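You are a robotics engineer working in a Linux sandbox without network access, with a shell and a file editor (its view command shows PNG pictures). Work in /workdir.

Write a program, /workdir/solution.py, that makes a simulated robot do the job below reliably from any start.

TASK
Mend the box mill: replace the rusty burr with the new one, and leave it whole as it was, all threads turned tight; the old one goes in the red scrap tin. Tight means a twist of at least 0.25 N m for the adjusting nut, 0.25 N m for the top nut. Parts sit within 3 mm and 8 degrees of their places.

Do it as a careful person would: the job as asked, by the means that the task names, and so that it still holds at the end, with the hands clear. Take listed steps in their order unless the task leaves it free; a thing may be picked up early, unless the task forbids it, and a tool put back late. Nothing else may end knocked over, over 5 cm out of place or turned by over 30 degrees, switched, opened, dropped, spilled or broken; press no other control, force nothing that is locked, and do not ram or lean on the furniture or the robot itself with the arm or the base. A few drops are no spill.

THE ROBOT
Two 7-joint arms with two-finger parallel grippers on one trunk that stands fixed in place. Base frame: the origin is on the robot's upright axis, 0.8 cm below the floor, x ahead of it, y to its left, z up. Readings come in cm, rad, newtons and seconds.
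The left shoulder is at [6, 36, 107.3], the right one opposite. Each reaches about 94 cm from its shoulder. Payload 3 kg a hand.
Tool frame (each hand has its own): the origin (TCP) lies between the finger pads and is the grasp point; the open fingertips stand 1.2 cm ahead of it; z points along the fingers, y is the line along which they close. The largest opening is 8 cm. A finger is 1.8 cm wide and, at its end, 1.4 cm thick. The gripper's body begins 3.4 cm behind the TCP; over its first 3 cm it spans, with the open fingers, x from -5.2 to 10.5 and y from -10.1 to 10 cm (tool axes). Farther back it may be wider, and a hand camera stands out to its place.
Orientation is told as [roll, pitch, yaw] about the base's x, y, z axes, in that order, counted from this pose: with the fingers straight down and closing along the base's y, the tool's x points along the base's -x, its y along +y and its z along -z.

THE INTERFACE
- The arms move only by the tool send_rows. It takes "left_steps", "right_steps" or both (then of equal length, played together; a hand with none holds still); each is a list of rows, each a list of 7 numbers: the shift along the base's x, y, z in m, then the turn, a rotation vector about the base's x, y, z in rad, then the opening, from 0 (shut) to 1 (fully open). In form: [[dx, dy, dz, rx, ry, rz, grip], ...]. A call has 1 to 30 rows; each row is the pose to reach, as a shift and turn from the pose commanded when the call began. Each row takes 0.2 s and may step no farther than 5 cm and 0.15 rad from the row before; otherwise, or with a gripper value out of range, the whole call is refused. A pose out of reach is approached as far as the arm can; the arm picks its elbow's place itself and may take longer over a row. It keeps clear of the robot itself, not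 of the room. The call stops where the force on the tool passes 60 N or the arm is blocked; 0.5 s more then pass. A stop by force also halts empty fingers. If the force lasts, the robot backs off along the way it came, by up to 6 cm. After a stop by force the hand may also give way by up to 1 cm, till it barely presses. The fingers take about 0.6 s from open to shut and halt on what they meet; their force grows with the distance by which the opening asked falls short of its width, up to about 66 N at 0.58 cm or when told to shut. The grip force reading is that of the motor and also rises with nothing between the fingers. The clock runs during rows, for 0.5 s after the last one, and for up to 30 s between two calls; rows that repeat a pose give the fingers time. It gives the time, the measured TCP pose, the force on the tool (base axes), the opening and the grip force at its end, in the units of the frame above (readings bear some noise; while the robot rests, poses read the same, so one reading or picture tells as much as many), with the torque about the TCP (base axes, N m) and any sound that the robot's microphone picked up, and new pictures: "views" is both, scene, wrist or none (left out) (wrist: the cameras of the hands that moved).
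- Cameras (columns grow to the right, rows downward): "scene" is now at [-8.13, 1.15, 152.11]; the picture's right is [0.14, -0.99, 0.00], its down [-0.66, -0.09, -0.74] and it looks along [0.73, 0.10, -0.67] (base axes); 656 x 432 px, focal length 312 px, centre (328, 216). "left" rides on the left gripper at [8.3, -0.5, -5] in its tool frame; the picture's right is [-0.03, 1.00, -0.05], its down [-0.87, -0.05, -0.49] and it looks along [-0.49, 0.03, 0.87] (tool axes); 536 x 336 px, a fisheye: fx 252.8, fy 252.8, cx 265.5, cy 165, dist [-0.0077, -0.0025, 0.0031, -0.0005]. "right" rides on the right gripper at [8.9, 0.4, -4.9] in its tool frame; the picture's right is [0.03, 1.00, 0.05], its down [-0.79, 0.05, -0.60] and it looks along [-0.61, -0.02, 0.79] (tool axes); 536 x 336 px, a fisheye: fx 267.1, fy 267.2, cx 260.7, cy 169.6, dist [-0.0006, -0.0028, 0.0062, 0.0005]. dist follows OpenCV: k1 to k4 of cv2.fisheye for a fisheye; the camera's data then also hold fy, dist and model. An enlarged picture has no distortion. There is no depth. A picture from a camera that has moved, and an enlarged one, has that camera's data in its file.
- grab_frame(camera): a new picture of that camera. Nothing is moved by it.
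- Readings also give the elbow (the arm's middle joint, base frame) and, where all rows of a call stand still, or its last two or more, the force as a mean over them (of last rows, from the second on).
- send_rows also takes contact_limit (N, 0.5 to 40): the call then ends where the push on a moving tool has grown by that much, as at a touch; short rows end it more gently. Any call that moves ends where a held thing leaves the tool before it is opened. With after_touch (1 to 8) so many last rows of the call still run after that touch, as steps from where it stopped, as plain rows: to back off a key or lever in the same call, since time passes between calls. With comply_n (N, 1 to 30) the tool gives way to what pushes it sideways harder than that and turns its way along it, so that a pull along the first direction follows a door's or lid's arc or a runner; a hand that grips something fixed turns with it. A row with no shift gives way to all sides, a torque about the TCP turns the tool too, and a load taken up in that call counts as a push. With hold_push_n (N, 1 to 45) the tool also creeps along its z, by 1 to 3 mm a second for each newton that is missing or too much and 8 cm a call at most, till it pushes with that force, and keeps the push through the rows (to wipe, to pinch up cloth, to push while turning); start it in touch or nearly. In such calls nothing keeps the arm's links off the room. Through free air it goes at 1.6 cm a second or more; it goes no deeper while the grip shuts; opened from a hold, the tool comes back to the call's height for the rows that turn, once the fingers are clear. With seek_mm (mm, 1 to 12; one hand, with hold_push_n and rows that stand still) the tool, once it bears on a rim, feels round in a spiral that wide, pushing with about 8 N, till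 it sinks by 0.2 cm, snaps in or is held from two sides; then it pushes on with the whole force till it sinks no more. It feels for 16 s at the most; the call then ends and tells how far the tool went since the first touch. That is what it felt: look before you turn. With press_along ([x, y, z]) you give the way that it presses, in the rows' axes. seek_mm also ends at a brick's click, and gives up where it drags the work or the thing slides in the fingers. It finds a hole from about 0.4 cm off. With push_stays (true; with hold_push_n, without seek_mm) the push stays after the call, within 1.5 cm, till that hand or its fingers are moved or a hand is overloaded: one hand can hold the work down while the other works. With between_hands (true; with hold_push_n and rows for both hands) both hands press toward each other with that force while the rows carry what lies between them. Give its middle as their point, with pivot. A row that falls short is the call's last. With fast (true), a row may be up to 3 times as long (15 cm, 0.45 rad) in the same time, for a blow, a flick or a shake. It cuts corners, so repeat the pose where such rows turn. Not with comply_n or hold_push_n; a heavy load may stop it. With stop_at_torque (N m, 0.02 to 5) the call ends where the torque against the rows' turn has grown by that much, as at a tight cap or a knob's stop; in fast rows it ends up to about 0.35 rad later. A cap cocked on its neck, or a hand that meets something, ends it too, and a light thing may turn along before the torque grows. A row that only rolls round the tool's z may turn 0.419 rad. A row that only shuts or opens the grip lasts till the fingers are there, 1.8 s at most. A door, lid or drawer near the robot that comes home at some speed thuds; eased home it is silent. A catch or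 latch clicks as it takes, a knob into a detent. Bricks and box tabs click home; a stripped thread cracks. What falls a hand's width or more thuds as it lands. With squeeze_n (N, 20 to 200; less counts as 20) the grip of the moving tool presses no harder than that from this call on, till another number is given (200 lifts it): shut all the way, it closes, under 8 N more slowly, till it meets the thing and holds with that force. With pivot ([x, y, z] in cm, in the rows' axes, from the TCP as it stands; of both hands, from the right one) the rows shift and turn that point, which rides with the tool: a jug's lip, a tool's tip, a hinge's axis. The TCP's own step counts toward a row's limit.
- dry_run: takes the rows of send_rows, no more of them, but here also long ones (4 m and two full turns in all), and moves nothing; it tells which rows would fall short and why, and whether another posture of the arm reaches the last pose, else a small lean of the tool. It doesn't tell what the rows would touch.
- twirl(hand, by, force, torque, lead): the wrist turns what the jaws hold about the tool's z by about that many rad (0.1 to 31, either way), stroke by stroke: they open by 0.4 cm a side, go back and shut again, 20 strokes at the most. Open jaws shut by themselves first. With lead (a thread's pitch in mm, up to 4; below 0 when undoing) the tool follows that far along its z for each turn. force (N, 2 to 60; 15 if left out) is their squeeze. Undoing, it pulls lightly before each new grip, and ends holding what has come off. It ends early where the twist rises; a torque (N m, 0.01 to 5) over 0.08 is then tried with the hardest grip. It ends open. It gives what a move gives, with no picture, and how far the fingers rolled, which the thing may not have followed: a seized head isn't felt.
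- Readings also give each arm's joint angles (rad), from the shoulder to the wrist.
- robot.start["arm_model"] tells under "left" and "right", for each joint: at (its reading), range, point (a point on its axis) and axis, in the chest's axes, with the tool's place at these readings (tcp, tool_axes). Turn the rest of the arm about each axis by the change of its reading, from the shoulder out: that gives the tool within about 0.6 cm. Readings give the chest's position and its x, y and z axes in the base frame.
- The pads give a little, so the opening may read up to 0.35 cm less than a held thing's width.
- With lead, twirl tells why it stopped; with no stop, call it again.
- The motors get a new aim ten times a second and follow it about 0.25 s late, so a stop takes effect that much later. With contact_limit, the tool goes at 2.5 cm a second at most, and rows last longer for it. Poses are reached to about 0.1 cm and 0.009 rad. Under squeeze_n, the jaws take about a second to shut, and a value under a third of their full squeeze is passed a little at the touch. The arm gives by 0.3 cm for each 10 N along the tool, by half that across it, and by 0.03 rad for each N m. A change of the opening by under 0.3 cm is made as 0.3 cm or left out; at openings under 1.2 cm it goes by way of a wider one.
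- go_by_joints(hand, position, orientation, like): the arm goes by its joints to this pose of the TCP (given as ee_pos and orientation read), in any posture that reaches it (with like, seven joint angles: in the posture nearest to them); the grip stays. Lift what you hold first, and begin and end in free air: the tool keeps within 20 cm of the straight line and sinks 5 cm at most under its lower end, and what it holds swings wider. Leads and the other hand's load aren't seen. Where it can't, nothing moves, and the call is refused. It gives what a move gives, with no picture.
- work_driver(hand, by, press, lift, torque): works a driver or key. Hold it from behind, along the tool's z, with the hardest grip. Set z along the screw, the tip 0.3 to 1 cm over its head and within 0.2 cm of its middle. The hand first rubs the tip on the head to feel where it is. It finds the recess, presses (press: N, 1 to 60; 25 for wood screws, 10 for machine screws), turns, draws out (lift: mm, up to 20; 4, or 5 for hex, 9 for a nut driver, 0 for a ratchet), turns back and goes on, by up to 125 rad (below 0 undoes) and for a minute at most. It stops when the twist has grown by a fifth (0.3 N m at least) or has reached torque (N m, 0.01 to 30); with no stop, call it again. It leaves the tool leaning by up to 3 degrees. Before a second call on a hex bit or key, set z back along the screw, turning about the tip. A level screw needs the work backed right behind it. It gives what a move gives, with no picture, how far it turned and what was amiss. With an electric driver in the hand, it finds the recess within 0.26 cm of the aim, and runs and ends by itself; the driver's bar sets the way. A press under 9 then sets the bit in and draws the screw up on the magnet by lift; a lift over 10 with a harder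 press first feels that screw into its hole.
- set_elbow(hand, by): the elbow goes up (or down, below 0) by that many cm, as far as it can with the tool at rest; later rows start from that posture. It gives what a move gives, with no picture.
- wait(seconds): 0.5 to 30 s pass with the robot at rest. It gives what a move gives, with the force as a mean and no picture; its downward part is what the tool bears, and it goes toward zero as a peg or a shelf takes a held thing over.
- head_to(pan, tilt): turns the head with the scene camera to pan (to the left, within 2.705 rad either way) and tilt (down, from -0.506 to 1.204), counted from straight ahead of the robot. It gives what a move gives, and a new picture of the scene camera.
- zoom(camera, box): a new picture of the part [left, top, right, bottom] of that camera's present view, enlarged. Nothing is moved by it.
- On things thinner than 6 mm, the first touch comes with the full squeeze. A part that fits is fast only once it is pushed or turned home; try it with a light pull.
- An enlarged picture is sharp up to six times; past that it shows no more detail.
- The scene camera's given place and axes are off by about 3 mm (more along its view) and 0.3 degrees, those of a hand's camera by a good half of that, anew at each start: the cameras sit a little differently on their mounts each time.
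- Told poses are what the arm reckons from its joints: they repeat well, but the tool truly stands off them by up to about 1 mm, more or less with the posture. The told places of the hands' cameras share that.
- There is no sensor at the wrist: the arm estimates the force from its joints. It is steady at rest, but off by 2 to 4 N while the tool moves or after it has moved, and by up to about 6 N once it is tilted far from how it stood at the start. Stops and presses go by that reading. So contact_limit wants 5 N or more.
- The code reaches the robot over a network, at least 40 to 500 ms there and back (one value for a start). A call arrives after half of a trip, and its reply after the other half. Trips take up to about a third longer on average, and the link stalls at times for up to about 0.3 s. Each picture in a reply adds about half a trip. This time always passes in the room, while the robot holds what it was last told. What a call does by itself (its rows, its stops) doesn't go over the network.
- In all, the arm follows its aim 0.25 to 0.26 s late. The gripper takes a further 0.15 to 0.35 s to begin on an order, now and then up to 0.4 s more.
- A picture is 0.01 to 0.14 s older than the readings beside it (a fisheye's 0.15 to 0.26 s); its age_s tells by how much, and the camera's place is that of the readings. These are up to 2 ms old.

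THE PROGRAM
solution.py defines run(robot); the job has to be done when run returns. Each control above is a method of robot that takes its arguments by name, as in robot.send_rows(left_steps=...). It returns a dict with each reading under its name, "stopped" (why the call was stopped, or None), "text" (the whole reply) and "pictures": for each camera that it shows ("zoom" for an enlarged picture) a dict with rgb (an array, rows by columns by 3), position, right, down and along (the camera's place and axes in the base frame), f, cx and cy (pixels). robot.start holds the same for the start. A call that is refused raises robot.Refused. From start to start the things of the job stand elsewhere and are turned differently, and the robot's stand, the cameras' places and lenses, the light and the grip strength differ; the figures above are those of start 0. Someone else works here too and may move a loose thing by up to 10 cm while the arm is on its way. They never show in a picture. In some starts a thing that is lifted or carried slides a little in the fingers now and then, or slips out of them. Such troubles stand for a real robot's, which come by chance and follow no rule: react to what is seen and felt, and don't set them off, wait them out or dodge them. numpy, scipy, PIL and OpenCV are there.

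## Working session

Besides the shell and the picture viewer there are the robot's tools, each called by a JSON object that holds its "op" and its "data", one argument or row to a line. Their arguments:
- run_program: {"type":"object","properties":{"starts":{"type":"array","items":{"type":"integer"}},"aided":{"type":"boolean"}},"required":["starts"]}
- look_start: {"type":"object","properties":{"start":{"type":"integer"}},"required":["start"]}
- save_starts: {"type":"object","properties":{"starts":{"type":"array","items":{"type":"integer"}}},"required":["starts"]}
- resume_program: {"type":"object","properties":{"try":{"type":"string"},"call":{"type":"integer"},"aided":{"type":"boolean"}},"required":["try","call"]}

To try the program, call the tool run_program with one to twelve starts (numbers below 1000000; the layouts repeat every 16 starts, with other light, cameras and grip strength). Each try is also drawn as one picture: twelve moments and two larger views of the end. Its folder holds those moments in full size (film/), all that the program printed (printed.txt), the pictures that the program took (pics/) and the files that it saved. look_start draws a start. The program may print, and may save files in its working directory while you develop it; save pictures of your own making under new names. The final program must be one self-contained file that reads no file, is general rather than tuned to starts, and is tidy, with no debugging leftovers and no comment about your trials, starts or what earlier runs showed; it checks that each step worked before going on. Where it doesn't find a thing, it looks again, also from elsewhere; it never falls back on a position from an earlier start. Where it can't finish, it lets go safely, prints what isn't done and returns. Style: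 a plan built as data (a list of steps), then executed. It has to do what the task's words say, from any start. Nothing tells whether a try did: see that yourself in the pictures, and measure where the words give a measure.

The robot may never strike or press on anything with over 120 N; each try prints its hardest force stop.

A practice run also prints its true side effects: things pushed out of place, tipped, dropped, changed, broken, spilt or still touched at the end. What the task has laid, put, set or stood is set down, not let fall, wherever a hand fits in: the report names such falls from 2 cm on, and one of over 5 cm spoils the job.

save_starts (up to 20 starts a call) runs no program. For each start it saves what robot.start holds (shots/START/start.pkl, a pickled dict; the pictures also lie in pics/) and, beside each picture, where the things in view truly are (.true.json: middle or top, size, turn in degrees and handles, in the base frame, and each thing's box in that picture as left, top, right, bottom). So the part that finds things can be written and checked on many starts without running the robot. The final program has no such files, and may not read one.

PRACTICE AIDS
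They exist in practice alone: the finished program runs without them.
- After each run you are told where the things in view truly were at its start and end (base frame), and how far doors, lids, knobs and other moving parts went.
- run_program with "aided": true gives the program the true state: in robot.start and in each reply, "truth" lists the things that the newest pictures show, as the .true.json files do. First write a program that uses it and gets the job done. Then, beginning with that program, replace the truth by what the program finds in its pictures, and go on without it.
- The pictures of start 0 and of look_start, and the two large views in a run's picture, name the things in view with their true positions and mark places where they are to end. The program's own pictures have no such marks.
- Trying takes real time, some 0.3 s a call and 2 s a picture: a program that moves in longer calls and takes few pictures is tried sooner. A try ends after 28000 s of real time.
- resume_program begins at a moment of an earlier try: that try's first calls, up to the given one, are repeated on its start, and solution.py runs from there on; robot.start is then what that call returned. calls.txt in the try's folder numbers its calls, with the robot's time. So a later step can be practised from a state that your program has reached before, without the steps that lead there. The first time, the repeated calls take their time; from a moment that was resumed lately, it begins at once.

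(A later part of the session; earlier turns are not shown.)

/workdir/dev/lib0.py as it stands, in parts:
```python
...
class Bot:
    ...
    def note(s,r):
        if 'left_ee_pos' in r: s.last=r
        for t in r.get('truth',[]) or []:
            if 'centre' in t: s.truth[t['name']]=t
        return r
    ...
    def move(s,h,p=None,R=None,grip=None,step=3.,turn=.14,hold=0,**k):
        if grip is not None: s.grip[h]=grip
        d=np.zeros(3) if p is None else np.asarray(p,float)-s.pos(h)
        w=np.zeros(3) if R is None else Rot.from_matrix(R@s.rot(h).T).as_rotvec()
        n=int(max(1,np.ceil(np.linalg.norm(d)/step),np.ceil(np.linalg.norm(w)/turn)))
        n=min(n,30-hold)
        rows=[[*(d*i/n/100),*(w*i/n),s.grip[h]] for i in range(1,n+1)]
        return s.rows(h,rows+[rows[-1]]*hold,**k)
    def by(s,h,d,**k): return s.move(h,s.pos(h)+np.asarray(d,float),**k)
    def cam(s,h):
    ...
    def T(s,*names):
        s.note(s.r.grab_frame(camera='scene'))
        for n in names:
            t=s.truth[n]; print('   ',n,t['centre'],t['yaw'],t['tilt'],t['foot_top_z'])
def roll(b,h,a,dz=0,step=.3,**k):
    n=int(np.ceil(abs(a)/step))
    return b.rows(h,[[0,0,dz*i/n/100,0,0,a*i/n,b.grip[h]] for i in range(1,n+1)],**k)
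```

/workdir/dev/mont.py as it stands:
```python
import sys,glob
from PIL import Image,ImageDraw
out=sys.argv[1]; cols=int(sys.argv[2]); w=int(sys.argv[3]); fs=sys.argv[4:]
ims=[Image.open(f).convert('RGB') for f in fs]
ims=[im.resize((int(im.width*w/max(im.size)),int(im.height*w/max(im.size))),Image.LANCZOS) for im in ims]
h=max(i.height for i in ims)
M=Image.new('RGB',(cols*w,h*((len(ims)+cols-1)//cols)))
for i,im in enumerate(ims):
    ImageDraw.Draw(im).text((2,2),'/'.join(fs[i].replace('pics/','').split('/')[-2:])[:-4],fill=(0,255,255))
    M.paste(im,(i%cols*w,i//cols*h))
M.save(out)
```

{"op": "resume_program", "data": {
  "try": "010_start0",
  "call": 287,
  "aided": true
}}

```text
start 0: the program ran to its end; ended at 676 s after 47 calls; force stops 0; side effects: mill adjuster is still touched; picture: runs/011_start0/film.png
truly, at the start (base frame, cm): wooden box mill middle [62.5, 16.7, 86.3], turned -73.0 degrees; new burr middle [59.4, 5.3, 79.8], turned 20.0 degrees; mill bridge middle [63.0, 16.9, 90.5], turned -73.0 degrees; box mill handle middle [64.2, 12.9, 93.8], turned -73.0 degrees; adjusting nut middle [63.0, 16.9, 91.5], turned -73.0 degrees; top nut middle [63.0, 16.9, 94.8], turned 178.0 degrees; rusty burr middle [63.0, 16.9, 88.1], turned -73.0 degrees; red scrap tin top [65.9, -10.7, 78.4], turned 123.0 degrees; measure button middle [47.8, 52.8, 79.8], slid to -0.0 (shut 0.0, open 0.3); laser measure middle [49.3, 54.0, 78.2], turned 38.0 degrees; red scrap tin middle [65.9, -10.7, 78.8], turned 33.0 degrees
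truly, at the end (base frame, cm): wooden box mill middle [62.5, 16.8, 86.4], turned -73.0 degrees; new burr middle [59.4, 5.3, 79.8], turned 20.0 degrees; mill bridge middle [63.0, 16.9, 90.5], turned -73.0 degrees; box mill handle middle [68.0, 36.4, 80.1], turned -67.0 degrees; adjusting nut middle [63.0, 16.9, 91.5], turned 166.0 degrees; top nut middle [58.0, 36.0, 79.1], turned -62.0 degrees; rusty burr middle [65.7, -10.6, 80.2], turned -99.0 degrees; red scrap tin top [65.9, -10.7, 78.4], turned 123.0 degrees; mending board middle [67.6, 15.8, 77.4], turned -78.0 degrees; red scrap tin middle [65.9, -10.7, 78.8], turned 33.0 degrees; glass water bottle middle [84.0, 48.1, 91.8], turned 66.0 degrees; box mill leaflet middle [100.9, 11.4, 90.1], turned -73.0 degrees; bottle stopper middle [84.0, 48.1, 106.7], turned 66.0 degrees; measure button middle [47.8, 52.8, 79.8], slid to -0.0 (shut 0.0, open 0.3); laser measure middle [49.3, 54.0, 78.2], turned 38.0 degrees
truly, parts that move: measure button slides from 0 (shut) to 3 (open) mm: -0 at the start, -0 to -0 on the way, -0 at the end
a 92.37 -1.215 [-0.4, -0.8, 1.3] -0.02 3.55  [][-77.0, -73.0, -73.0] [62.9, 16.9, 91.6]
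a 92.36 -1.332 [-0.3, 0.0, 1.3] 0.04 3.55  [][-84.0, -73.0, -73.0] [62.9, 16.9, 91.6]
a 92.36 -1.452 [-0.1, -0.7, 1.4] 0.08 3.55  [][-91.0, -73.0, -73.0] [62.9, 16.9, 91.6]
a 92.36 -1.571 [0.4, -0.8, 2.5] 0.0 3.55  [][-98.0, -73.0, -73.0] [62.9, 16.9, 91.6]
a 92.36 -1.691 [0.0, -0.9, 0.7] 0.01 3.55  [][-105.0, -73.0, -73.0] [62.9, 16.9, 91.6]
a 92.36 -1.812 [1.0, -1.0, -0.4] 0.01 3.55  [][-112.0, -73.0, -73.0] [62.9, 16.9, 91.5]
a 92.35 -1.932 [0.6, -1.1, -2.2] 0.1 3.55  [][-118.0, -73.0, -73.0] [62.9, 16.9, 91.5]
a 92.35 -2.049 [-2.4, -0.7, -2.4] 0.11 3.55  [][-125.0, -73.0, -73.0] [62.9, 16.9, 91.5]
a 92.35 -2.169 [-0.8, -2.0, -2.2] 0.06 3.55  [][-132.0, -73.0, -73.0] [62.9, 16.9, 91.5]
a 92.35 -2.292 [-0.2, -0.7, -1.9] -0.06 3.55  [][-139.0, -73.0, -73.0] [62.9, 16.9, 91.5]
a 92.35 -2.41 [-2.3, -1.6, -2.1] -0.02 3.55  [][-146.0, -73.0, -73.0] [62.9, 16.9, 91.5]
a 92.32 -2.529 [-1.6, -1.2, -2.4] -0.06 3.55  [][-153.0, -73.0, -73.0] [62.9, 16.9, 91.5]
a 92.32 -2.653 [-1.2, -0.9, -2.6] -0.03 3.55  [][-160.0, -73.0, -73.0] [62.9, 16.9, 91.5]
a 92.32 -2.772 [-0.6, 0.8, -3.3] 0.01 3.55  [][-167.0, -73.0, -73.0] [62.9, 16.9, 91.5]
a 92.32 -2.894 [-0.5, 0.2, -2.6] 0.06 3.55  [][-174.0, -73.0, -73.0] [62.9, 16.9, 91.5]
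a 92.31 -3.011 [0.1, -1.8, -3.8] 0.01 3.55  [][180.0, -73.0, -73.0] [62.9, 16.9, 91.5]
a 92.31 -3.133 [-0.7, -2.4, -2.4] -0.04 3.55  [][173.0, -73.0, -73.0] [62.9, 16.9, 91.5]
a 92.31 3.028 [-0.3, -2.5, -2.2] -0.01 3.55  [][166.0, -73.0, -73.0] [62.9, 16.9, 91.5]
wait 92.31 3.03 [-0.2, -2.6, -2.1] 0.0 3.55  [][166.0, -73.0, -73.0] [62.9, 16.9, 91.5]
open 92.41 3.03 [-1.2, -0.9, 1.6] -0.06 4.95  [][166.0, -73.0, -73.0] [62.9, 16.9, 91.5]
grip 92.42 3.03 [-1.0, -1.1, 1.4] -0.06 3.52  [][166.0, -73.0, -73.0] [62.9, 16.9, 91.5]
lift 93.55 3.03 [-0.5, -0.7, -13.7] -0.05 3.52  [][166.0, -73.0, -73.0] [63.0, 16.9, 92.6]
    wooden box mill [62.5, 16.8, 87.5] -73.0 0 [79.1, 95.8]
down 92.42 3.03 [0.1, -0.7, -11.3] 0.01 3.52  [][166.0, -73.0, -73.0] [63.0, 16.9, 91.5]
```

```bash
cd /workdir; tail -1 runs/011_start0/calls.txt; cat > dev/e1.py <<'EOF'
def run(robot):
    b=Bot(robot); h='left'; b.grip[h]=0
    def S(tag):
        r=b.last; print(tag,r[h+'_ee_pos'][2],r[h+'_orientation'][2],r[h+'_wrist_force'],r[h+'_wrist_torque'][2],r[h+'_width'],(r['stopped'] or '')[:18],[v for k,v in r.items() if 'sound' in k or 'hear' in k],end=''); 
        b.T(); print([b.truth[n]['yaw'] for n in('adjusting nut','wooden box mill','mill bridge')],b.truth['adjusting nut']['centre'])
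    b.by(h,[0,0,-.4],step=.1); S('down')
    b.move(h,grip=.62); b.move(h,[62.95,16.92,92.25]);roll(b,h,4.5,step=.4); b.move(h,grip=0,squeeze_n=30)
    for i in range(4):
        r=roll(b,h,-1.,dz=-.02,step=.1,stop_at_torque=.3); S('a')
        if r['stopped']: break
    for i in range(5):
        roll(b,h,-.1,step=.05); S('b')
        if b.truth['wooden box mill']['yaw']<-80: break
    r=b.note(robot.wait(seconds=1)); S('wait')
    b.move(h,grip=.62); S('open')
    b.move(h,grip=0,squeeze_n=200); S('grip')
    for i in range(4):
        roll(b,h,-.06,step=.03); S('c')
    for i in range(7):
        roll(b,h,.06,step=.03); S('d')
EOF
cat dev/lib0.py dev/e1.py > solution.py
```

```text
334 676.4 s grab_frame
```

{"op": "resume_program", "data": {
  "try": "011_start0",
  "call": 334,
  "aided": true
}}

```text
start 0: the program ran to its end; ended at 715 s after 48 calls; force stops 0; side effects: mill adjuster is still touched; mill adjuster was turned back after it was tightened; picture: runs/012_start0/film.png
truly, at the start (base frame, cm): wooden box mill middle [62.5, 16.7, 86.3], turned -73.0 degrees; new burr middle [59.4, 5.3, 79.8], turned 20.0 degrees; mill bridge middle [63.0, 16.9, 90.5], turned -73.0 degrees; box mill handle middle [64.2, 12.9, 93.8], turned -73.0 degrees; adjusting nut middle [63.0, 16.9, 91.5], turned -73.0 degrees; top nut middle [63.0, 16.9, 94.8], turned 178.0 degrees; rusty burr middle [63.0, 16.9, 88.1], turned -73.0 degrees; red scrap tin top [65.9, -10.7, 78.4], turned 123.0 degrees; measure button middle [47.8, 52.8, 79.8], slid to -0.0 (shut 0.0, open 0.3); laser measure middle [49.3, 54.0, 78.2], turned 38.0 degrees; red scrap tin middle [65.9, -10.7, 78.8], turned 33.0 degrees
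truly, at the end (base frame, cm): wooden box mill middle [63.1, 16.3, 86.3], turned 2.0 degrees; new burr middle [59.4, 5.3, 79.8], turned 20.0 degrees; mill bridge middle [63.1, 16.8, 90.5], turned 2.0 degrees; box mill handle middle [68.0, 36.4, 80.1], turned -67.0 degrees; adjusting nut middle [63.1, 16.7, 91.5], turned -161.0 degrees; top nut middle [58.0, 36.0, 79.1], turned -62.0 degrees; rusty burr middle [65.7, -10.6, 80.2], turned -99.0 degrees; red scrap tin top [65.9, -10.7, 78.4], turned 123.0 degrees; mending board middle [67.6, 15.8, 77.4], turned -78.0 degrees; red scrap tin middle [65.9, -10.7, 78.8], turned 33.0 degrees; glass water bottle middle [84.0, 48.1, 91.8], turned 66.0 degrees; box mill leaflet middle [100.9, 11.4, 90.1], turned -73.0 degrees; bottle stopper middle [84.0, 48.1, 106.7], turned 66.0 degrees; measure button middle [47.8, 52.8, 79.8], slid to -0.0 (shut 0.0, open 0.3); laser measure middle [49.3, 54.0, 78.2], turned 38.0 degrees
truly, parts that move: measure button slides from 0 (shut) to 3 (open) mm: -0 at the start, -0 to -0 on the way, -0 at the end
down 92.44 3.029 [1.2, -1.6, 0.9] -0.05 3.52  [][166.0, -73.0, -73.0] [63.0, 16.9, 91.5]
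a 91.77 0.255 [-3.4, -3.3, 1.7] 0.22 3.51  [][-148.0, 28.0, 28.0] [62.7, 16.7, 91.5]
a 91.74 0.065 [-0.9, -1.5, 0.7] -0.06 3.54 stopped in row 3 ( [][-158.0, 27.0, 27.0] [62.7, 16.7, 91.5]
b 91.74 -0.018 [2.2, -2.6, 1.2] 0.45 3.58  [][-158.0, 27.0, 27.0] [62.7, 16.7, 91.5]
b 91.74 -0.11 [-2.7, -1.1, -0.1] 0.74 3.61  [][-158.0, 27.0, 27.0] [62.7, 16.7, 91.5]
b 91.75 -0.216 [-3.4, 2.0, 1.2] 0.65 3.63  [][-161.0, 24.0, 24.0] [62.8, 16.8, 91.5]
b 91.76 -0.317 [-3.4, 1.9, 1.3] 0.83 3.62  [][-164.0, 21.0, 21.0] [63.0, 16.8, 91.5]
b 91.75 -0.412 [-1.0, 0.5, 3.1] 0.8 3.62  [][-169.0, 16.0, 16.0] [63.0, 16.7, 91.5]
wait 91.75 -0.412 [-0.2, -1.8, 2.2] 0.72 3.62  [][-170.0, 16.0, 16.0] [63.0, 16.7, 91.5]
open 91.75 -0.429 [0.6, -1.7, 1.5] 0.09 4.92  [][-170.0, 16.0, 16.0] [63.0, 16.7, 91.5]
grip 91.74 -0.424 [-0.6, -0.8, 2.3] 0.36 3.58  [][-171.0, 14.0, 14.0] [63.1, 16.7, 91.5]
c 91.74 -0.466 [-2.3, 0.8, 2.6] 1.04 3.58  [][-173.0, 12.0, 12.0] [63.1, 16.7, 91.5]
c 91.74 -0.527 [-0.2, -1.5, 1.4] 0.77 3.58  [][-176.0, 9.0, 9.0] [63.1, 16.7, 91.5]
c 91.74 -0.592 [-0.2, -0.6, -0.7] 0.98 3.58  [][-180.0, 5.0, 5.0] [63.1, 16.7, 91.5]
c 91.74 -0.653 [-0.5, -1.4, -0.2] 0.77 3.58  [][177.0, 2.0, 2.0] [63.1, 16.7, 91.5]
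d 91.74 -0.63 [-0.2, -0.8, 0.5] -0.54 3.56  [][178.0, 2.0, 2.0] [63.1, 16.7, 91.5]
d 91.74 -0.565 [0.2, -0.4, 0.2] -0.3 3.56  [][-179.0, 2.0, 2.0] [63.1, 16.7, 91.5]
d 91.74 -0.501 [0.7, -1.3, 0.6] -0.24 3.56  [][-175.0, 2.0, 2.0] [63.1, 16.7, 91.5]
d 91.74 -0.436 [1.1, 1.2, 0.4] 0.11 3.56  [][-171.0, 2.0, 2.0] [63.1, 16.7, 91.5]
d 91.74 -0.372 [0.0, -2.5, 2.3] 0.02 3.56  [][-167.0, 2.0, 2.0] [63.1, 16.7, 91.5]
d 91.74 -0.313 [-0.7, 0.8, 0.9] 0.05 3.56  [][-164.0, 2.0, 2.0] [63.1, 16.7, 91.5]
d 91.74 -0.252 [0.3, 2.4, 1.4] 0.03 3.56  [][-161.0, 2.0, 2.0] [63.1, 16.7, 91.5]
```

```bash
cd /workdir
cat > dev/core0.py <<'EOF'
import numpy as np, cv2, json, pickle
from scipy.spatial.transform import Rotation
UP=np.array([0,0,1.])
def spin(v): return Rotation.from_rotvec(v).as_matrix()
def heading(a): return np.array([np.cos(a),np.sin(a),0.])
def wrap(a): return (a+np.pi)%(2*np.pi)-np.pi
DOWN=np.diag([-1.,1,-1])
def tool_axes(yaw,lean=0.): return spin([0,0,yaw])@spin([0,lean,0])@DOWN
def project(cam,P):
    P=np.atleast_2d(P)-np.asarray(cam['position'])
    x,y,z=P@np.asarray(cam['right']),P@np.asarray(cam['down']),P@np.asarray(cam['along'])
    if cam.get('model')=='fisheye':
        r=np.hypot(x,y); th=np.arctan2(r,z); k=cam['dist']
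        d=th*(1+k[0]*th**2+k[1]*th**4+k[2]*th**6+k[3]*th**8)/np.maximum(r,1e-9)
        return np.c_[cam['cx']+cam['f']*x*d,cam['cy']+cam['fy']*y*d]
    return np.c_[cam['cx']+cam['f']*x/z,cam['cy']+cam['f']*y/z]
TRUTH={}; SHOTS=[]
def note(r):
    for t in r.get('truth',[]) or []:
        if 'centre' in t and 'size' in t: TRUTH[t['name']]=t
    return r
def keep(tag,r,cam,hand=None):
    import cv2
    p=dict(r['pictures'][cam]); p['png']=cv2.imencode('.png',p.pop('rgb'))[1]
    SHOTS.append(dict(tag=tag,pic=p,hand=hand,truth=dict(TRUTH),read={k:v for k,v in r.items() if k not in('pictures','truth','text','arm_model')}))
def dump(): pickle.dump(SHOTS,open('shots.pkl','wb'))
class Arm:
    def __init__(s,robot,name):
        s.robot,s.name=robot,name; s.side=1 if name=='left' else -1
        s.shoulder=np.array([6,36*s.side,107.3]); s.reply=robot.start
        s.p=s.place(); s.yaw=s.read('orientation')[2]; s.lean=0.; s.opening=8.
        c=robot.start['pictures'][name]; R=s.axes()
        s.mount={k:v for k,v in c.items() if k!='rgb'}
        s.mount['position']=R.T@(np.asarray(c['position'])-s.p)
        for k in('right','down','along'): s.mount[k]=R.T@np.asarray(c[k])
    def read(s,k): return s.reply[s.name+'_'+k]
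    def place(s): return np.array(s.read('ee_pos'))
    def axes(s): return Rotation.from_euler('xyz',s.read('orientation')).as_matrix()@DOWN
    def bearing(s,p): return np.arctan2(p[1]-s.shoulder[1],p[0]-s.shoulder[0])
    def dist(s,p): return np.hypot(*(np.asarray(p)-s.shoulder)[:2])
    def go(s,p=None,yaw=None,lean=None,opening=None,step=4.,**k):
        p=s.p if p is None else np.asarray(p,float); yaw=s.yaw if yaw is None else yaw; lean=s.lean if lean is None else lean
        if opening is not None: s.opening=opening
        a=np.r_[s.p,s.yaw,s.lean]; b=np.r_[p,yaw,lean]; d=b-a
        rate=.4 if np.linalg.norm(d[:2])+abs(d[4])+abs(lean)<1e-6 and abs(d[2])<.5 else .14
        n=int(max(1,np.ceil(np.linalg.norm(d[:3])/step),np.ceil(np.hypot(d[3],d[4])/rate)))
        path=[a+d*i/n for i in range(1,n+1)]
        for i in range(0,n,30):
            R=tool_axes(s.yaw,s.lean)
            rows=[[*((q[:3]-s.p)/100),*Rotation.from_matrix(tool_axes(q[3],q[4])@R.T).as_rotvec(),s.opening/8] for q in path[i:i+30]]
            s.reply=note(s.robot.send_rows(**{s.name+'_steps':np.array(rows).tolist()},**k))
            q=path[i:i+30][-1]; s.p,s.yaw,s.lean=q[:3],q[3],q[4]
            if s.reply['stopped'] or np.linalg.norm(s.place()-s.p)>.3:
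                print('SHORT',s.p,s.place(),s.reply['text'][-300:]); s.p=s.place()
        return s.reply
    def zoom(s,tag,P,rad):
        R=s.axes(); Q=R.T@(np.asarray(P)-s.place())
        u,v=project(s.mount,Q)[0]; a=s.mount['f']*np.arcsin(min(.9,rad/np.linalg.norm(Q-s.mount['position'])))
        box=[int(max(0,u-a)),int(max(0,v-a)),int(min(536,u+a)),int(min(336,v+a))]
        s.reply=note(s.robot.zoom(camera=s.name,box=box)); keep(tag,s.reply,'zoom',s.name)
EOF
cat > dev/e2.py <<'EOF'
import time
def run(robot):
    t0=time.time()
    note(robot.start); keep('start',robot.start,'scene')
    arms=[Arm(robot,n) for n in('left','right')]
    for a in arms: a.go([36,50*a.side,112])
    r=note(robot.grab_frame(camera='scene')); keep('scene',r,'scene'); c=r['pictures']['scene']
    M=np.array(TRUTH['mill bridge']['centre']); 
    uv=project(c,[[M[0]+dx,M[1]+dy,77] for dx in(-25,22) for dy in(-48,42)])
    box=[int(max(0,uv[:,0].min())),int(max(0,uv[:,1].min()-10)),int(min(656,uv[:,0].max())),int(min(432,uv[:,1].max()))]
    keep('board',note(robot.zoom(camera='scene',box=box)),'zoom')
    u,v=project(c,M)[0]; keep('mill',note(robot.zoom(camera='scene',box=[int(u-54),int(v-36),int(u+55),int(v+36)])),'zoom')
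    a=min(arms,key=lambda a:a.dist(M)); be=a.bearing(M); d=a.dist(M)
    def at(back,z): return M-heading(be)*max(back,d-73+max(0,z-12)*.5)+UP*z
    a.go(at(0,20),be+a.side*1.3); a.zoom('survey',M,8)
    a.go(at(0,11),be+a.side*1.3); a.zoom('survey',M,8)
    a.go(yaw=be-a.side*.1); a.zoom('survey',M,8)
    a.go(yaw=be-a.side*1.6); a.zoom('survey',M,8)
    a.go(yaw=be-a.side*3.1); a.zoom('survey',M,8)
    a.go(at(5,11),lean=.6); a.zoom('survey',M,8)
    for n,rad in(('new burr',5),('red scrap tin',9)):
        P=np.array(TRUTH[n]['centre']); b2=a.bearing(P)
        a.go([*(P-heading(b2)*6)[:2],M[2]+11],b2-a.side*3.1); a.zoom(n,P,rad); a.zoom(n+' wide',P,15)
    print('dist',round(d,1),a.name,'t',a.reply['t'],'real',round(time.time()-t0),time.strftime('%X'))
    dump()
EOF
cat dev/core0.py dev/e2.py > solution.py
```

```text
(no output)
```

{"op": "run_program", "data": {
  "starts": [0,1,3,4,8,10,11,13],
  "aided": true
}}

```text
start 0: the program crashed; ended at 20 s after 19 calls; force stops 0; side effects: none; picture: runs/013_start0/film.png
truly, at the start (base frame, cm): wooden box mill middle [62.5, 16.7, 86.3], turned -73.0 degrees; new burr middle [59.4, 5.3, 79.8], turned 20.0 degrees; mill bridge middle [63.0, 16.9, 90.5], turned -73.0 degrees; box mill handle middle [64.2, 12.9, 93.8], turned -73.0 degrees; adjusting nut middle [63.0, 16.9, 91.5], turned -73.0 degrees; top nut middle [63.0, 16.9, 94.8], turned 178.0 degrees; rusty burr middle [63.0, 16.9, 88.1], turned -73.0 degrees; red scrap tin top [65.9, -10.7, 78.4], turned 123.0 degrees; measure button middle [47.8, 52.8, 79.8], slid to -0.0 (shut 0.0, open 0.3); laser measure middle [49.3, 54.0, 78.2], turned 38.0 degrees; red scrap tin middle [65.9, -10.7, 78.8], turned 33.0 degrees
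truly, at the end (base frame, cm): wooden box mill middle [62.5, 16.7, 86.3], turned -73.0 degrees; new burr middle [59.4, 5.3, 79.8], turned 20.0 degrees; mill bridge middle [63.0, 16.9, 90.5], turned -73.0 degrees; box mill handle middle [64.2, 12.9, 93.8], turned -73.0 degrees; adjusting nut middle [63.0, 16.9, 91.5], turned -73.0 degrees; top nut middle [63.0, 16.9, 94.8], turned 178.0 degrees; rusty burr middle [63.0, 16.9, 88.1], turned -73.0 degrees; red scrap tin top [65.9, -10.7, 78.4], turned 123.0 degrees; mending board middle [67.6, 15.8, 77.4], turned -78.0 degrees; red scrap tin middle [65.9, -10.7, 78.8], turned 33.0 degrees
truly, parts that move: measure button slides from 0 (shut) to 3 (open) mm: -0 at the start, -0 to -0 on the way, -0 at the end; wire bail turns from 0 (shut) to 115 (open) degrees: 0 at the start, 0 to 0 on the way, 0 at the end
Traceback (most recent call last):
  File "solution.py", line 83, in run
    a.go([*(P-heading(b2)*6)[:2],M[2]+11],b2-a.side*3.1); a.zoom(n,P,rad); a.zoom(n+' wide',P,15)
                                                                           ~~~~~~^^^^^^^^^^^^^^^^
  File "solution.py", line 57, in zoom
    R=s.axes(); Q=R.T@(np.asarray(P)-s.place())
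  File "solution.py", line 38, in axes
    def axes(s): return Rotation.from_euler('xyz',s.read('orientation')).as_matrix()@DOWN
                                                  ~~~~~~^^^^^^^^^^^^^^^
  File "solution.py", line 36, in read
    def read(s,k): return s.reply[s.name+'_'+k]
                          ~~~~~~~^^^^^^^^^^^^^^
KeyError: 'left_orientation'

start 1: the program crashed; ended at 19 s after 19 calls; force stops 0; side effects: none; picture: runs/013_start1/film.png
truly, at the start (base frame, cm): wooden box mill middle [69.7, -14.3, 85.9], turned -102.0 degrees; new burr middle [63.3, -26.2, 79.5], turned -147.0 degrees; mill bridge middle [70.2, -14.4, 89.8], turned -102.0 degrees; box mill handle middle [69.4, -18.2, 93.3], turned -102.0 degrees; adjusting nut middle [70.2, -14.4, 90.8], turned -102.0 degrees; top nut middle [70.2, -14.4, 93.7], turned 132.0 degrees; rusty burr middle [70.2, -14.4, 87.6], turned -102.0 degrees; red scrap tin top [67.3, -36.7, 78.2], turned -94.0 degrees; measure button middle [79.6, 26.6, 79.4], slid to -0.0 (shut 0.0, open 0.3); red scrap tin middle [67.3, -36.7, 78.7], turned 176.0 degrees; laser measure middle [81.3, 26.6, 77.9], turned 0.0 degrees; mending board middle [76.6, -12.1, 77.2], turned -103.0 degrees
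truly, at the end (base frame, cm): wooden box mill middle [69.7, -14.3, 85.9], turned -102.0 degrees; new burr middle [63.3, -26.2, 79.5], turned -147.0 degrees; mill bridge middle [70.2, -14.4, 89.8], turned -102.0 degrees; box mill handle middle [69.4, -18.2, 93.3], turned -102.0 degrees; adjusting nut middle [70.2, -14.4, 90.8], turned -102.0 degrees; top nut middle [70.2, -14.4, 93.7], turned 132.0 degrees; rusty burr middle [70.2, -14.4, 87.6], turned -102.0 degrees; red scrap tin top [67.3, -36.7, 78.2], turned -94.0 degrees; red scrap tin middle [67.3, -36.7, 78.7], turned 176.0 degrees; mending board middle [76.6, -12.1, 77.2], turned -103.0 degrees
truly, parts that move: measure button slides from 0 (shut) to 3 (open) mm: -0 at the start, -0 to -0 on the way, -0 at the end
Traceback (most recent call last):
  File "solution.py", line 83, in run
    a.go([*(P-heading(b2)*6)[:2],M[2]+11],b2-a.side*3.1); a.zoom(n,P,rad); a.zoom(n+' wide',P,15)
                                                                           ~~~~~~^^^^^^^^^^^^^^^^
  File "solution.py", line 57, in zoom
    R=s.axes(); Q=R.T@(np.asarray(P)-s.place())
  File "solution.py", line 38, in axes
    def axes(s): return Rotation.from_euler('xyz',s.read('orientation')).as_matrix()@DOWN
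                                                  ~~~~~~^^^^^^^^^^^^^^^
  File "solution.py", line 36, in read
    def read(s,k): return s.reply[s.name+'_'+k]
                          ~~~~~~~^^^^^^^^^^^^^^
KeyError: 'right_orientation'

start 3: the program crashed; ended at 27 s after 19 calls; force stops 0; side effects: none; picture: runs/013_start3/film.png
truly, at the start (base frame, cm): wooden box mill middle [79.7, -5.8, 84.4], turned -125.0 degrees; new burr middle [65.0, -16.6, 78.1], turned -160.0 degrees; mill bridge middle [80.1, -6.0, 88.4], turned -125.0 degrees; box mill handle middle [77.8, -9.2, 91.7], turned -125.0 degrees; adjusting nut middle [80.1, -6.0, 89.4], turned -125.0 degrees; top nut middle [80.1, -6.0, 92.3], turned -77.0 degrees; rusty burr middle [80.1, -6.0, 86.1], turned -125.0 degrees; red scrap tin top [64.0, -33.7, 76.8], turned -146.0 degrees; red scrap tin middle [64.0, -33.7, 77.2], turned 124.0 degrees; measure button middle [81.3, 27.8, 78.4], slid to -0.0 (shut 0.0, open 0.3); orange half middle [72.2, -57.4, 77.9], turned 42.0 degrees; laser measure middle [83.1, 28.6, 76.7], turned 23.0 degrees; bottle stopper middle [103.5, 10.7, 107.7], turned 48.0 degrees
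truly, at the end (base frame, cm): wooden box mill middle [79.7, -5.8, 84.4], turned -125.0 degrees; new burr middle [65.0, -16.6, 78.1], turned -160.0 degrees; mill bridge middle [80.1, -6.0, 88.4], turned -125.0 degrees; box mill handle middle [77.8, -9.2, 91.7], turned -125.0 degrees; adjusting nut middle [80.1, -6.0, 89.4], turned -125.0 degrees; top nut middle [80.1, -6.0, 92.3], turned -77.0 degrees; rusty burr middle [80.1, -6.0, 86.1], turned -125.0 degrees; red scrap tin top [64.0, -33.7, 76.8], turned -146.0 degrees; red scrap tin middle [64.0, -33.7, 77.2], turned 124.0 degrees; mending board middle [74.2, -11.0, 75.8], turned -106.0 degrees
truly, parts that move: measure button slides from 0 (shut) to 3 (open) mm: -0 at the start, -0 to -0 on the way, -0 at the end
Traceback (most recent call last):
  File "solution.py", line 83, in run
    a.go([*(P-heading(b2)*6)[:2],M[2]+11],b2-a.side*3.1); a.zoom(n,P,rad); a.zoom(n+' wide',P,15)
                                                                           ~~~~~~^^^^^^^^^^^^^^^^
  File "solution.py", line 57, in zoom
    R=s.axes(); Q=R.T@(np.asarray(P)-s.place())
  File "solution.py", line 38, in axes
    def axes(s): return Rotation.from_euler('xyz',s.read('orientation')).as_matrix()@DOWN
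                                                  ~~~~~~^^^^^^^^^^^^^^^
  File "solution.py", line 36, in read
    def read(s,k): return s.reply[s.name+'_'+k]
                          ~~~~~~~^^^^^^^^^^^^^^
KeyError: 'right_orientation'

start 4: the program crashed; ended at 23 s after 19 calls; force stops 0; side effects: none; picture: runs/013_start4/film.png
truly, at the start (base frame, cm): wooden box mill middle [75.0, 10.6, 83.6], turned -84.0 degrees; new burr middle [61.5, -8.6, 77.9], turned 19.0 degrees; mill bridge middle [75.4, 10.6, 87.1], turned -84.0 degrees; box mill handle middle [75.7, 7.2, 90.3], turned -84.0 degrees; adjusting nut middle [75.4, 10.6, 88.0], turned -84.0 degrees; top nut middle [75.4, 10.6, 90.5], turned -84.0 degrees; rusty burr middle [75.4, 10.6, 85.1], turned -84.0 degrees; red scrap tin top [68.2, -18.1, 76.8], turned -4.0 degrees; red scrap tin middle [68.2, -18.1, 77.2], turned -94.0 degrees; measure button middle [70.7, 47.5, 78.1], slid to -0.0 (shut 0.0, open 0.3); mending board middle [78.0, 7.5, 75.8], turned -99.0 degrees; laser measure middle [72.4, 47.9, 76.5], turned 12.0 degrees
truly, at the end (base frame, cm): wooden box mill middle [75.0, 10.6, 83.6], turned -84.0 degrees; new burr middle [61.5, -8.6, 77.9], turned 19.0 degrees; mill bridge middle [75.4, 10.6, 87.1], turned -84.0 degrees; box mill handle middle [75.7, 7.2, 90.3], turned -84.0 degrees; adjusting nut middle [75.4, 10.6, 88.0], turned -84.0 degrees; top nut middle [75.4, 10.6, 90.5], turned -84.0 degrees; rusty burr middle [75.4, 10.6, 85.1], turned -84.0 degrees; red scrap tin top [68.2, -18.1, 76.8], turned -4.0 degrees; red scrap tin middle [68.2, -18.1, 77.2], turned -94.0 degrees; mending board middle [78.0, 7.5, 75.8], turned -99.0 degrees
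truly, parts that move: measure button slides from 0 (shut) to 3 (open) mm: -0 at the start, -0 to -0 on the way, -0 at the end
Traceback (most recent call last):
  File "solution.py", line 83, in run
    a.go([*(P-heading(b2)*6)[:2],M[2]+11],b2-a.side*3.1); a.zoom(n,P,rad); a.zoom(n+' wide',P,15)
                                                                           ~~~~~~^^^^^^^^^^^^^^^^
  File "solution.py", line 57, in zoom
    R=s.axes(); Q=R.T@(np.asarray(P)-s.place())
  File "solution.py", line 38, in axes
    def axes(s): return Rotation.from_euler('xyz',s.read('orientation')).as_matrix()@DOWN
                                                  ~~~~~~^^^^^^^^^^^^^^^
  File "solution.py", line 36, in read
    def read(s,k): return s.reply[s.name+'_'+k]
                          ~~~~~~~^^^^^^^^^^^^^^
KeyError: 'left_orientation'

start 8: the program crashed; ended at 20 s after 19 calls; force stops 0; side effects: none; picture: runs/013_start8/film.png
truly, at the start (base frame, cm): wooden box mill middle [68.0, -3.8, 84.5], turned -68.0 degrees; new burr middle [60.1, -17.1, 78.7], turned 64.0 degrees; mill bridge middle [68.4, -3.6, 88.0], turned -68.0 degrees; box mill handle middle [69.7, -6.9, 91.1], turned -68.0 degrees; adjusting nut middle [68.4, -3.6, 88.9], turned -68.0 degrees; top nut middle [68.4, -3.6, 91.6], turned 28.0 degrees; rusty burr middle [68.4, -3.6, 86.0], turned -68.0 degrees; red scrap tin top [67.3, -29.3, 77.6], turned 106.0 degrees; measure button middle [66.9, 32.4, 79.1], slid to -0.0 (shut 0.0, open 0.3); red scrap tin middle [67.3, -29.3, 78.0], turned 16.0 degrees; laser measure middle [68.7, 31.9, 77.5], turned -14.0 degrees; mending board middle [74.1, -7.7, 76.6], turned -96.0 degrees
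truly, at the end (base frame, cm): wooden box mill middle [68.0, -3.8, 84.5], turned -68.0 degrees; new burr middle [60.1, -17.1, 78.7], turned 64.0 degrees; mill bridge middle [68.4, -3.6, 88.0], turned -68.0 degrees; box mill handle middle [69.7, -6.9, 91.1], turned -68.0 degrees; adjusting nut middle [68.4, -3.6, 88.9], turned -68.0 degrees; top nut middle [68.4, -3.6, 91.6], turned 28.0 degrees; rusty burr middle [68.4, -3.6, 86.0], turned -68.0 degrees; red scrap tin top [67.3, -29.3, 77.6], turned 106.0 degrees; red scrap tin middle [67.3, -29.3, 78.0], turned 16.0 degrees; mending board middle [74.1, -7.7, 76.6], turned -96.0 degrees
truly, parts that move: measure button slides from 0 (shut) to 3 (open) mm: -0 at the start, -0 to -0 on the way, -0 at the end
Traceback (most recent call last):
  File "solution.py", line 83, in run
    a.go([*(P-heading(b2)*6)[:2],M[2]+11],b2-a.side*3.1); a.zoom(n,P,rad); a.zoom(n+' wide',P,15)
                                                                           ~~~~~~^^^^^^^^^^^^^^^^
  File "solution.py", line 57, in zoom
    R=s.axes(); Q=R.T@(np.asarray(P)-s.place())
  File "solution.py", line 38, in axes
    def axes(s): return Rotation.from_euler('xyz',s.read('orientation')).as_matrix()@DOWN
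                                                  ~~~~~~^^^^^^^^^^^^^^^
  File "solution.py", line 36, in read
    def read(s,k): return s.reply[s.name+'_'+k]
                          ~~~~~~~^^^^^^^^^^^^^^
KeyError: 'right_orientation'

start 10: the program crashed; ended at 21 s after 19 calls; force stops 0; side effects: none; picture: runs/013_start10/film.png
truly, at the start (base frame, cm): wooden box mill middle [58.0, 44.0, 85.4], turned -57.0 degrees; new burr middle [61.3, 32.7, 79.3], turned 135.0 degrees; mill bridge middle [58.4, 44.2, 89.3], turned -57.0 degrees; box mill handle middle [60.5, 41.0, 92.6], turned -57.0 degrees; adjusting nut middle [58.4, 44.2, 90.3], turned -57.0 degrees; top nut middle [58.4, 44.2, 93.2], turned -41.0 degrees; rusty burr middle [58.4, 44.2, 87.1], turned -57.0 degrees; red scrap tin top [67.1, 8.8, 78.0], turned 143.0 degrees; measure button middle [51.6, 74.2, 79.5], slid to -0.0 (shut 0.0, open 0.3); bottle stopper middle [76.9, 71.9, 108.8], turned 55.0 degrees; wire bail middle [76.9, 71.9, 108.2], turned to 0.0 degrees (shut 0.0, open 115.0); red scrap tin middle [67.1, 8.8, 78.4], turned 53.0 degrees; laser measure middle [53.5, 73.8, 77.9], turned -11.0 degrees; mending board middle [62.6, 34.5, 77.0], turned -76.0 degrees
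truly, at the end (base frame, cm): wooden box mill middle [58.0, 44.0, 85.4], turned -57.0 degrees; new burr middle [61.3, 32.7, 79.3], turned 135.0 degrees; mill bridge middle [58.4, 44.2, 89.3], turned -57.0 degrees; box mill handle middle [60.5, 41.0, 92.6], turned -57.0 degrees; adjusting nut middle [58.4, 44.2, 90.3], turned -57.0 degrees; top nut middle [58.4, 44.2, 93.2], turned -41.0 degrees; rusty burr middle [58.4, 44.2, 87.1], turned -57.0 degrees; red scrap tin top [67.1, 8.8, 78.0], turned 143.0 degrees; mending board middle [62.6, 34.5, 77.0], turned -76.0 degrees; red scrap tin middle [67.1, 8.8, 78.4], turned 53.0 degrees
truly, parts that move: measure button slides from 0 (shut) to 3 (open) mm: -0 at the start, -0 to -0 on the way, -0 at the end; wire bail turns from 0 (shut) to 115 (open) degrees: 0 at the start, 0 to 0 on the way, 0 at the end
Traceback (most recent call last):
  File "solution.py", line 83, in run
    a.go([*(P-heading(b2)*6)[:2],M[2]+11],b2-a.side*3.1); a.zoom(n,P,rad); a.zoom(n+' wide',P,15)
                                                                           ~~~~~~^^^^^^^^^^^^^^^^
  File "solution.py", line 57, in zoom
    R=s.axes(); Q=R.T@(np.asarray(P)-s.place())
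  File "solution.py", line 38, in axes
    def axes(s): return Rotation.from_euler('xyz',s.read('orientation')).as_matrix()@DOWN
                                                  ~~~~~~^^^^^^^^^^^^^^^
  File "solution.py", line 36, in read
    def read(s,k): return s.reply[s.name+'_'+k]
                          ~~~~~~~^^^^^^^^^^^^^^
KeyError: 'left_orientation'

start 11: the program crashed; ended at 24 s after 19 calls; force stops 0; side effects: none; picture: runs/013_start11/film.png
truly, at the start (base frame, cm): wooden box mill middle [73.9, 21.8, 85.7], turned -88.0 degrees; new burr middle [62.4, 22.1, 79.1], turned 133.0 degrees; mill bridge middle [74.3, 21.8, 89.9], turned -88.0 degrees; box mill handle middle [74.4, 17.8, 93.6], turned -88.0 degrees; adjusting nut middle [74.3, 21.8, 90.9], turned -88.0 degrees; top nut middle [74.3, 21.8, 93.9], turned -88.0 degrees; rusty burr middle [74.3, 21.8, 87.5], turned -88.0 degrees; red scrap tin top [72.1, 0.4, 77.7], turned 170.0 degrees; measure button middle [56.8, 63.4, 78.9], slid to -0.0 (shut 0.0, open 0.3); mending board middle [73.3, 25.3, 76.7], turned -89.0 degrees; laser measure middle [58.5, 63.8, 77.4], turned 16.0 degrees; wire bail middle [93.7, 59.9, 106.5], turned to 0.0 degrees (shut 0.0, open 115.0)
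truly, at the end (base frame, cm): wooden box mill middle [73.9, 21.8, 85.7], turned -88.0 degrees; new burr middle [62.4, 22.1, 79.1], turned 133.0 degrees; mill bridge middle [74.3, 21.8, 89.9], turned -88.0 degrees; box mill handle middle [74.4, 17.8, 93.6], turned -88.0 degrees; adjusting nut middle [74.3, 21.8, 90.9], turned -88.0 degrees; top nut middle [74.3, 21.8, 93.9], turned -88.0 degrees; rusty burr middle [74.3, 21.8, 87.5], turned -88.0 degrees; red scrap tin top [72.1, 0.4, 77.7], turned 170.0 degrees; mending board middle [73.3, 25.3, 76.7], turned -89.0 degrees; red scrap tin middle [72.1, 0.4, 78.1], turned 80.0 degrees
truly, parts that move: measure button slides from 0 (shut) to 3 (open) mm: -0 at the start, -0 to -0 on the way, -0 at the end; wire bail turns from 0 (shut) to 115 (open) degrees: 0 at the start, 0 to 0 on the way, 0 at the end
Traceback (most recent call last):
  File "solution.py", line 83, in run
    a.go([*(P-heading(b2)*6)[:2],M[2]+11],b2-a.side*3.1); a.zoom(n,P,rad); a.zoom(n+' wide',P,15)
                                                                           ~~~~~~^^^^^^^^^^^^^^^^
  File "solution.py", line 57, in zoom
    R=s.axes(); Q=R.T@(np.asarray(P)-s.place())
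  File "solution.py", line 38, in axes
    def axes(s): return Rotation.from_euler('xyz',s.read('orientation')).as_matrix()@DOWN
                                                  ~~~~~~^^^^^^^^^^^^^^^
  File "solution.py", line 36, in read
    def read(s,k): return s.reply[s.name+'_'+k]
                          ~~~~~~~^^^^^^^^^^^^^^
KeyError: 'left_orientation'

start 13: the program crashed; ended at 17 s after 19 calls; force stops 0; side effects: none; picture: runs/013_start13/film.png
truly, at the start (base frame, cm): wooden box mill middle [70.6, 1.8, 83.9], turned -115.0 degrees; new burr middle [57.1, -9.0, 78.1], turned 2.0 degrees; mill bridge middle [70.9, 1.7, 87.5], turned -115.0 degrees; box mill handle middle [69.5, -1.5, 90.7], turned -115.0 degrees; adjusting nut middle [70.9, 1.7, 88.4], turned -115.0 degrees; top nut middle [70.9, 1.7, 90.9], turned -115.0 degrees; rusty burr middle [70.9, 1.7, 85.4], turned -115.0 degrees; red scrap tin top [61.7, -25.0, 77.0], turned 91.0 degrees; red scrap tin middle [61.7, -25.0, 77.4], turned 1.0 degrees; measure button middle [62.3, 38.1, 78.2], slid to -0.0 (shut 0.0, open 0.3); laser measure middle [64.0, 37.8, 76.8], turned -10.0 degrees; mending board middle [69.6, -4.2, 76.1], turned -93.0 degrees; bottle stopper middle [94.1, 32.2, 104.7], turned 30.0 degrees; wire bail middle [94.1, 32.2, 104.2], turned to 0.0 degrees (shut 0.0, open 115.0)
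truly, at the end (base frame, cm): wooden box mill middle [70.6, 1.8, 83.9], turned -115.0 degrees; new burr middle [57.1, -9.0, 78.1], turned 2.0 degrees; mill bridge middle [70.9, 1.7, 87.5], turned -115.0 degrees; box mill handle middle [69.5, -1.5, 90.7], turned -115.0 degrees; adjusting nut middle [70.9, 1.7, 88.4], turned -115.0 degrees; top nut middle [70.9, 1.7, 90.9], turned -115.0 degrees; rusty burr middle [70.9, 1.7, 85.4], turned -115.0 degrees; red scrap tin top [61.7, -25.0, 77.0], turned 91.0 degrees; mending board middle [69.6, -4.2, 76.1], turned -93.0 degrees; red scrap tin middle [61.7, -25.0, 77.4], turned 1.0 degrees
truly, parts that move: measure button slides from 0 (shut) to 3 (open) mm: -0 at the start, -0 to -0 on the way, -0 at the end; wire bail turns from 0 (shut) to 115 (open) degrees: 0 at the start, 0 to 0 on the way, 0 at the end
Traceback (most recent call last):
  File "solution.py", line 83, in run
    a.go([*(P-heading(b2)*6)[:2],M[2]+11],b2-a.side*3.1); a.zoom(n,P,rad); a.zoom(n+' wide',P,15)
                                                                           ~~~~~~^^^^^^^^^^^^^^^^
  File "solution.py", line 57, in zoom
    R=s.axes(); Q=R.T@(np.asarray(P)-s.place())
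  File "solution.py", line 38, in axes
    def axes(s): return Rotation.from_euler('xyz',s.read('orientation')).as_matrix()@DOWN
                                                  ~~~~~~^^^^^^^^^^^^^^^
  File "solution.py", line 36, in read
    def read(s,k): return s.reply[s.name+'_'+k]
                          ~~~~~~~^^^^^^^^^^^^^^
KeyError: 'left_orientation'
```

```bash
cd /workdir; ls runs runs/*_start13
```

```text
runs:
002_start0
003_start0
004_start0
005_start0
006_start0
007_start0
008_start0
009_start0
010_start0
011_start0
012_start0
013_start0
013_start1
013_start10
013_start11
013_start13
013_start3
013_start4
013_start8

runs/013_start13:
calls.txt
film
film.png
pics
printed.txt
solution.py
```

```bash
cd /workdir; stat -c '%y %n' solution.py runs/013_start*/ | cut -c12-19,36-; ls runs/013_start3/pics/*.png | xargs -n1 basename | tr '\n' ' '; cat runs/013_start3/pics/$(ls runs/013_start3/pics | grep zoom.json | tail -1); F=""; for s in 1 3 4 8 13; do F="$F $(ls runs/013_start$s/pics/*zoom.png | sed -n '3p;5p;7p;8p;9p')"; done; python3 dev/mont.py pics/m.png 5 256 $F
```

```text
22:15:13 solution.py
22:20:24 runs/013_start0/
22:21:31 runs/013_start1/
22:19:37 runs/013_start10/
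22:20:40 runs/013_start11/
22:18:11 runs/013_start13/
22:18:28 runs/013_start3/
22:21:16 runs/013_start4/
22:18:22 runs/013_start8/
000_left.png 000_right.png 000_scene.png 004_scene.png 005_zoom.png 006_zoom.png 009_zoom.png 011_zoom.png 013_zoom.png 016_zoom.png 018_zoom.png 021_zoom.png 023_zoom.png {"position": [63.38, -17.39, 108.76], "right": [0.2877, -0.9565, 0.0483], "down": [-0.9572, -0.2889, -0.0185], "along": [0.0316, -0.041, -0.9987], "f": 1602.6, "cx": 363.2, "cy": 335.6, "age_s": 0.195}
```

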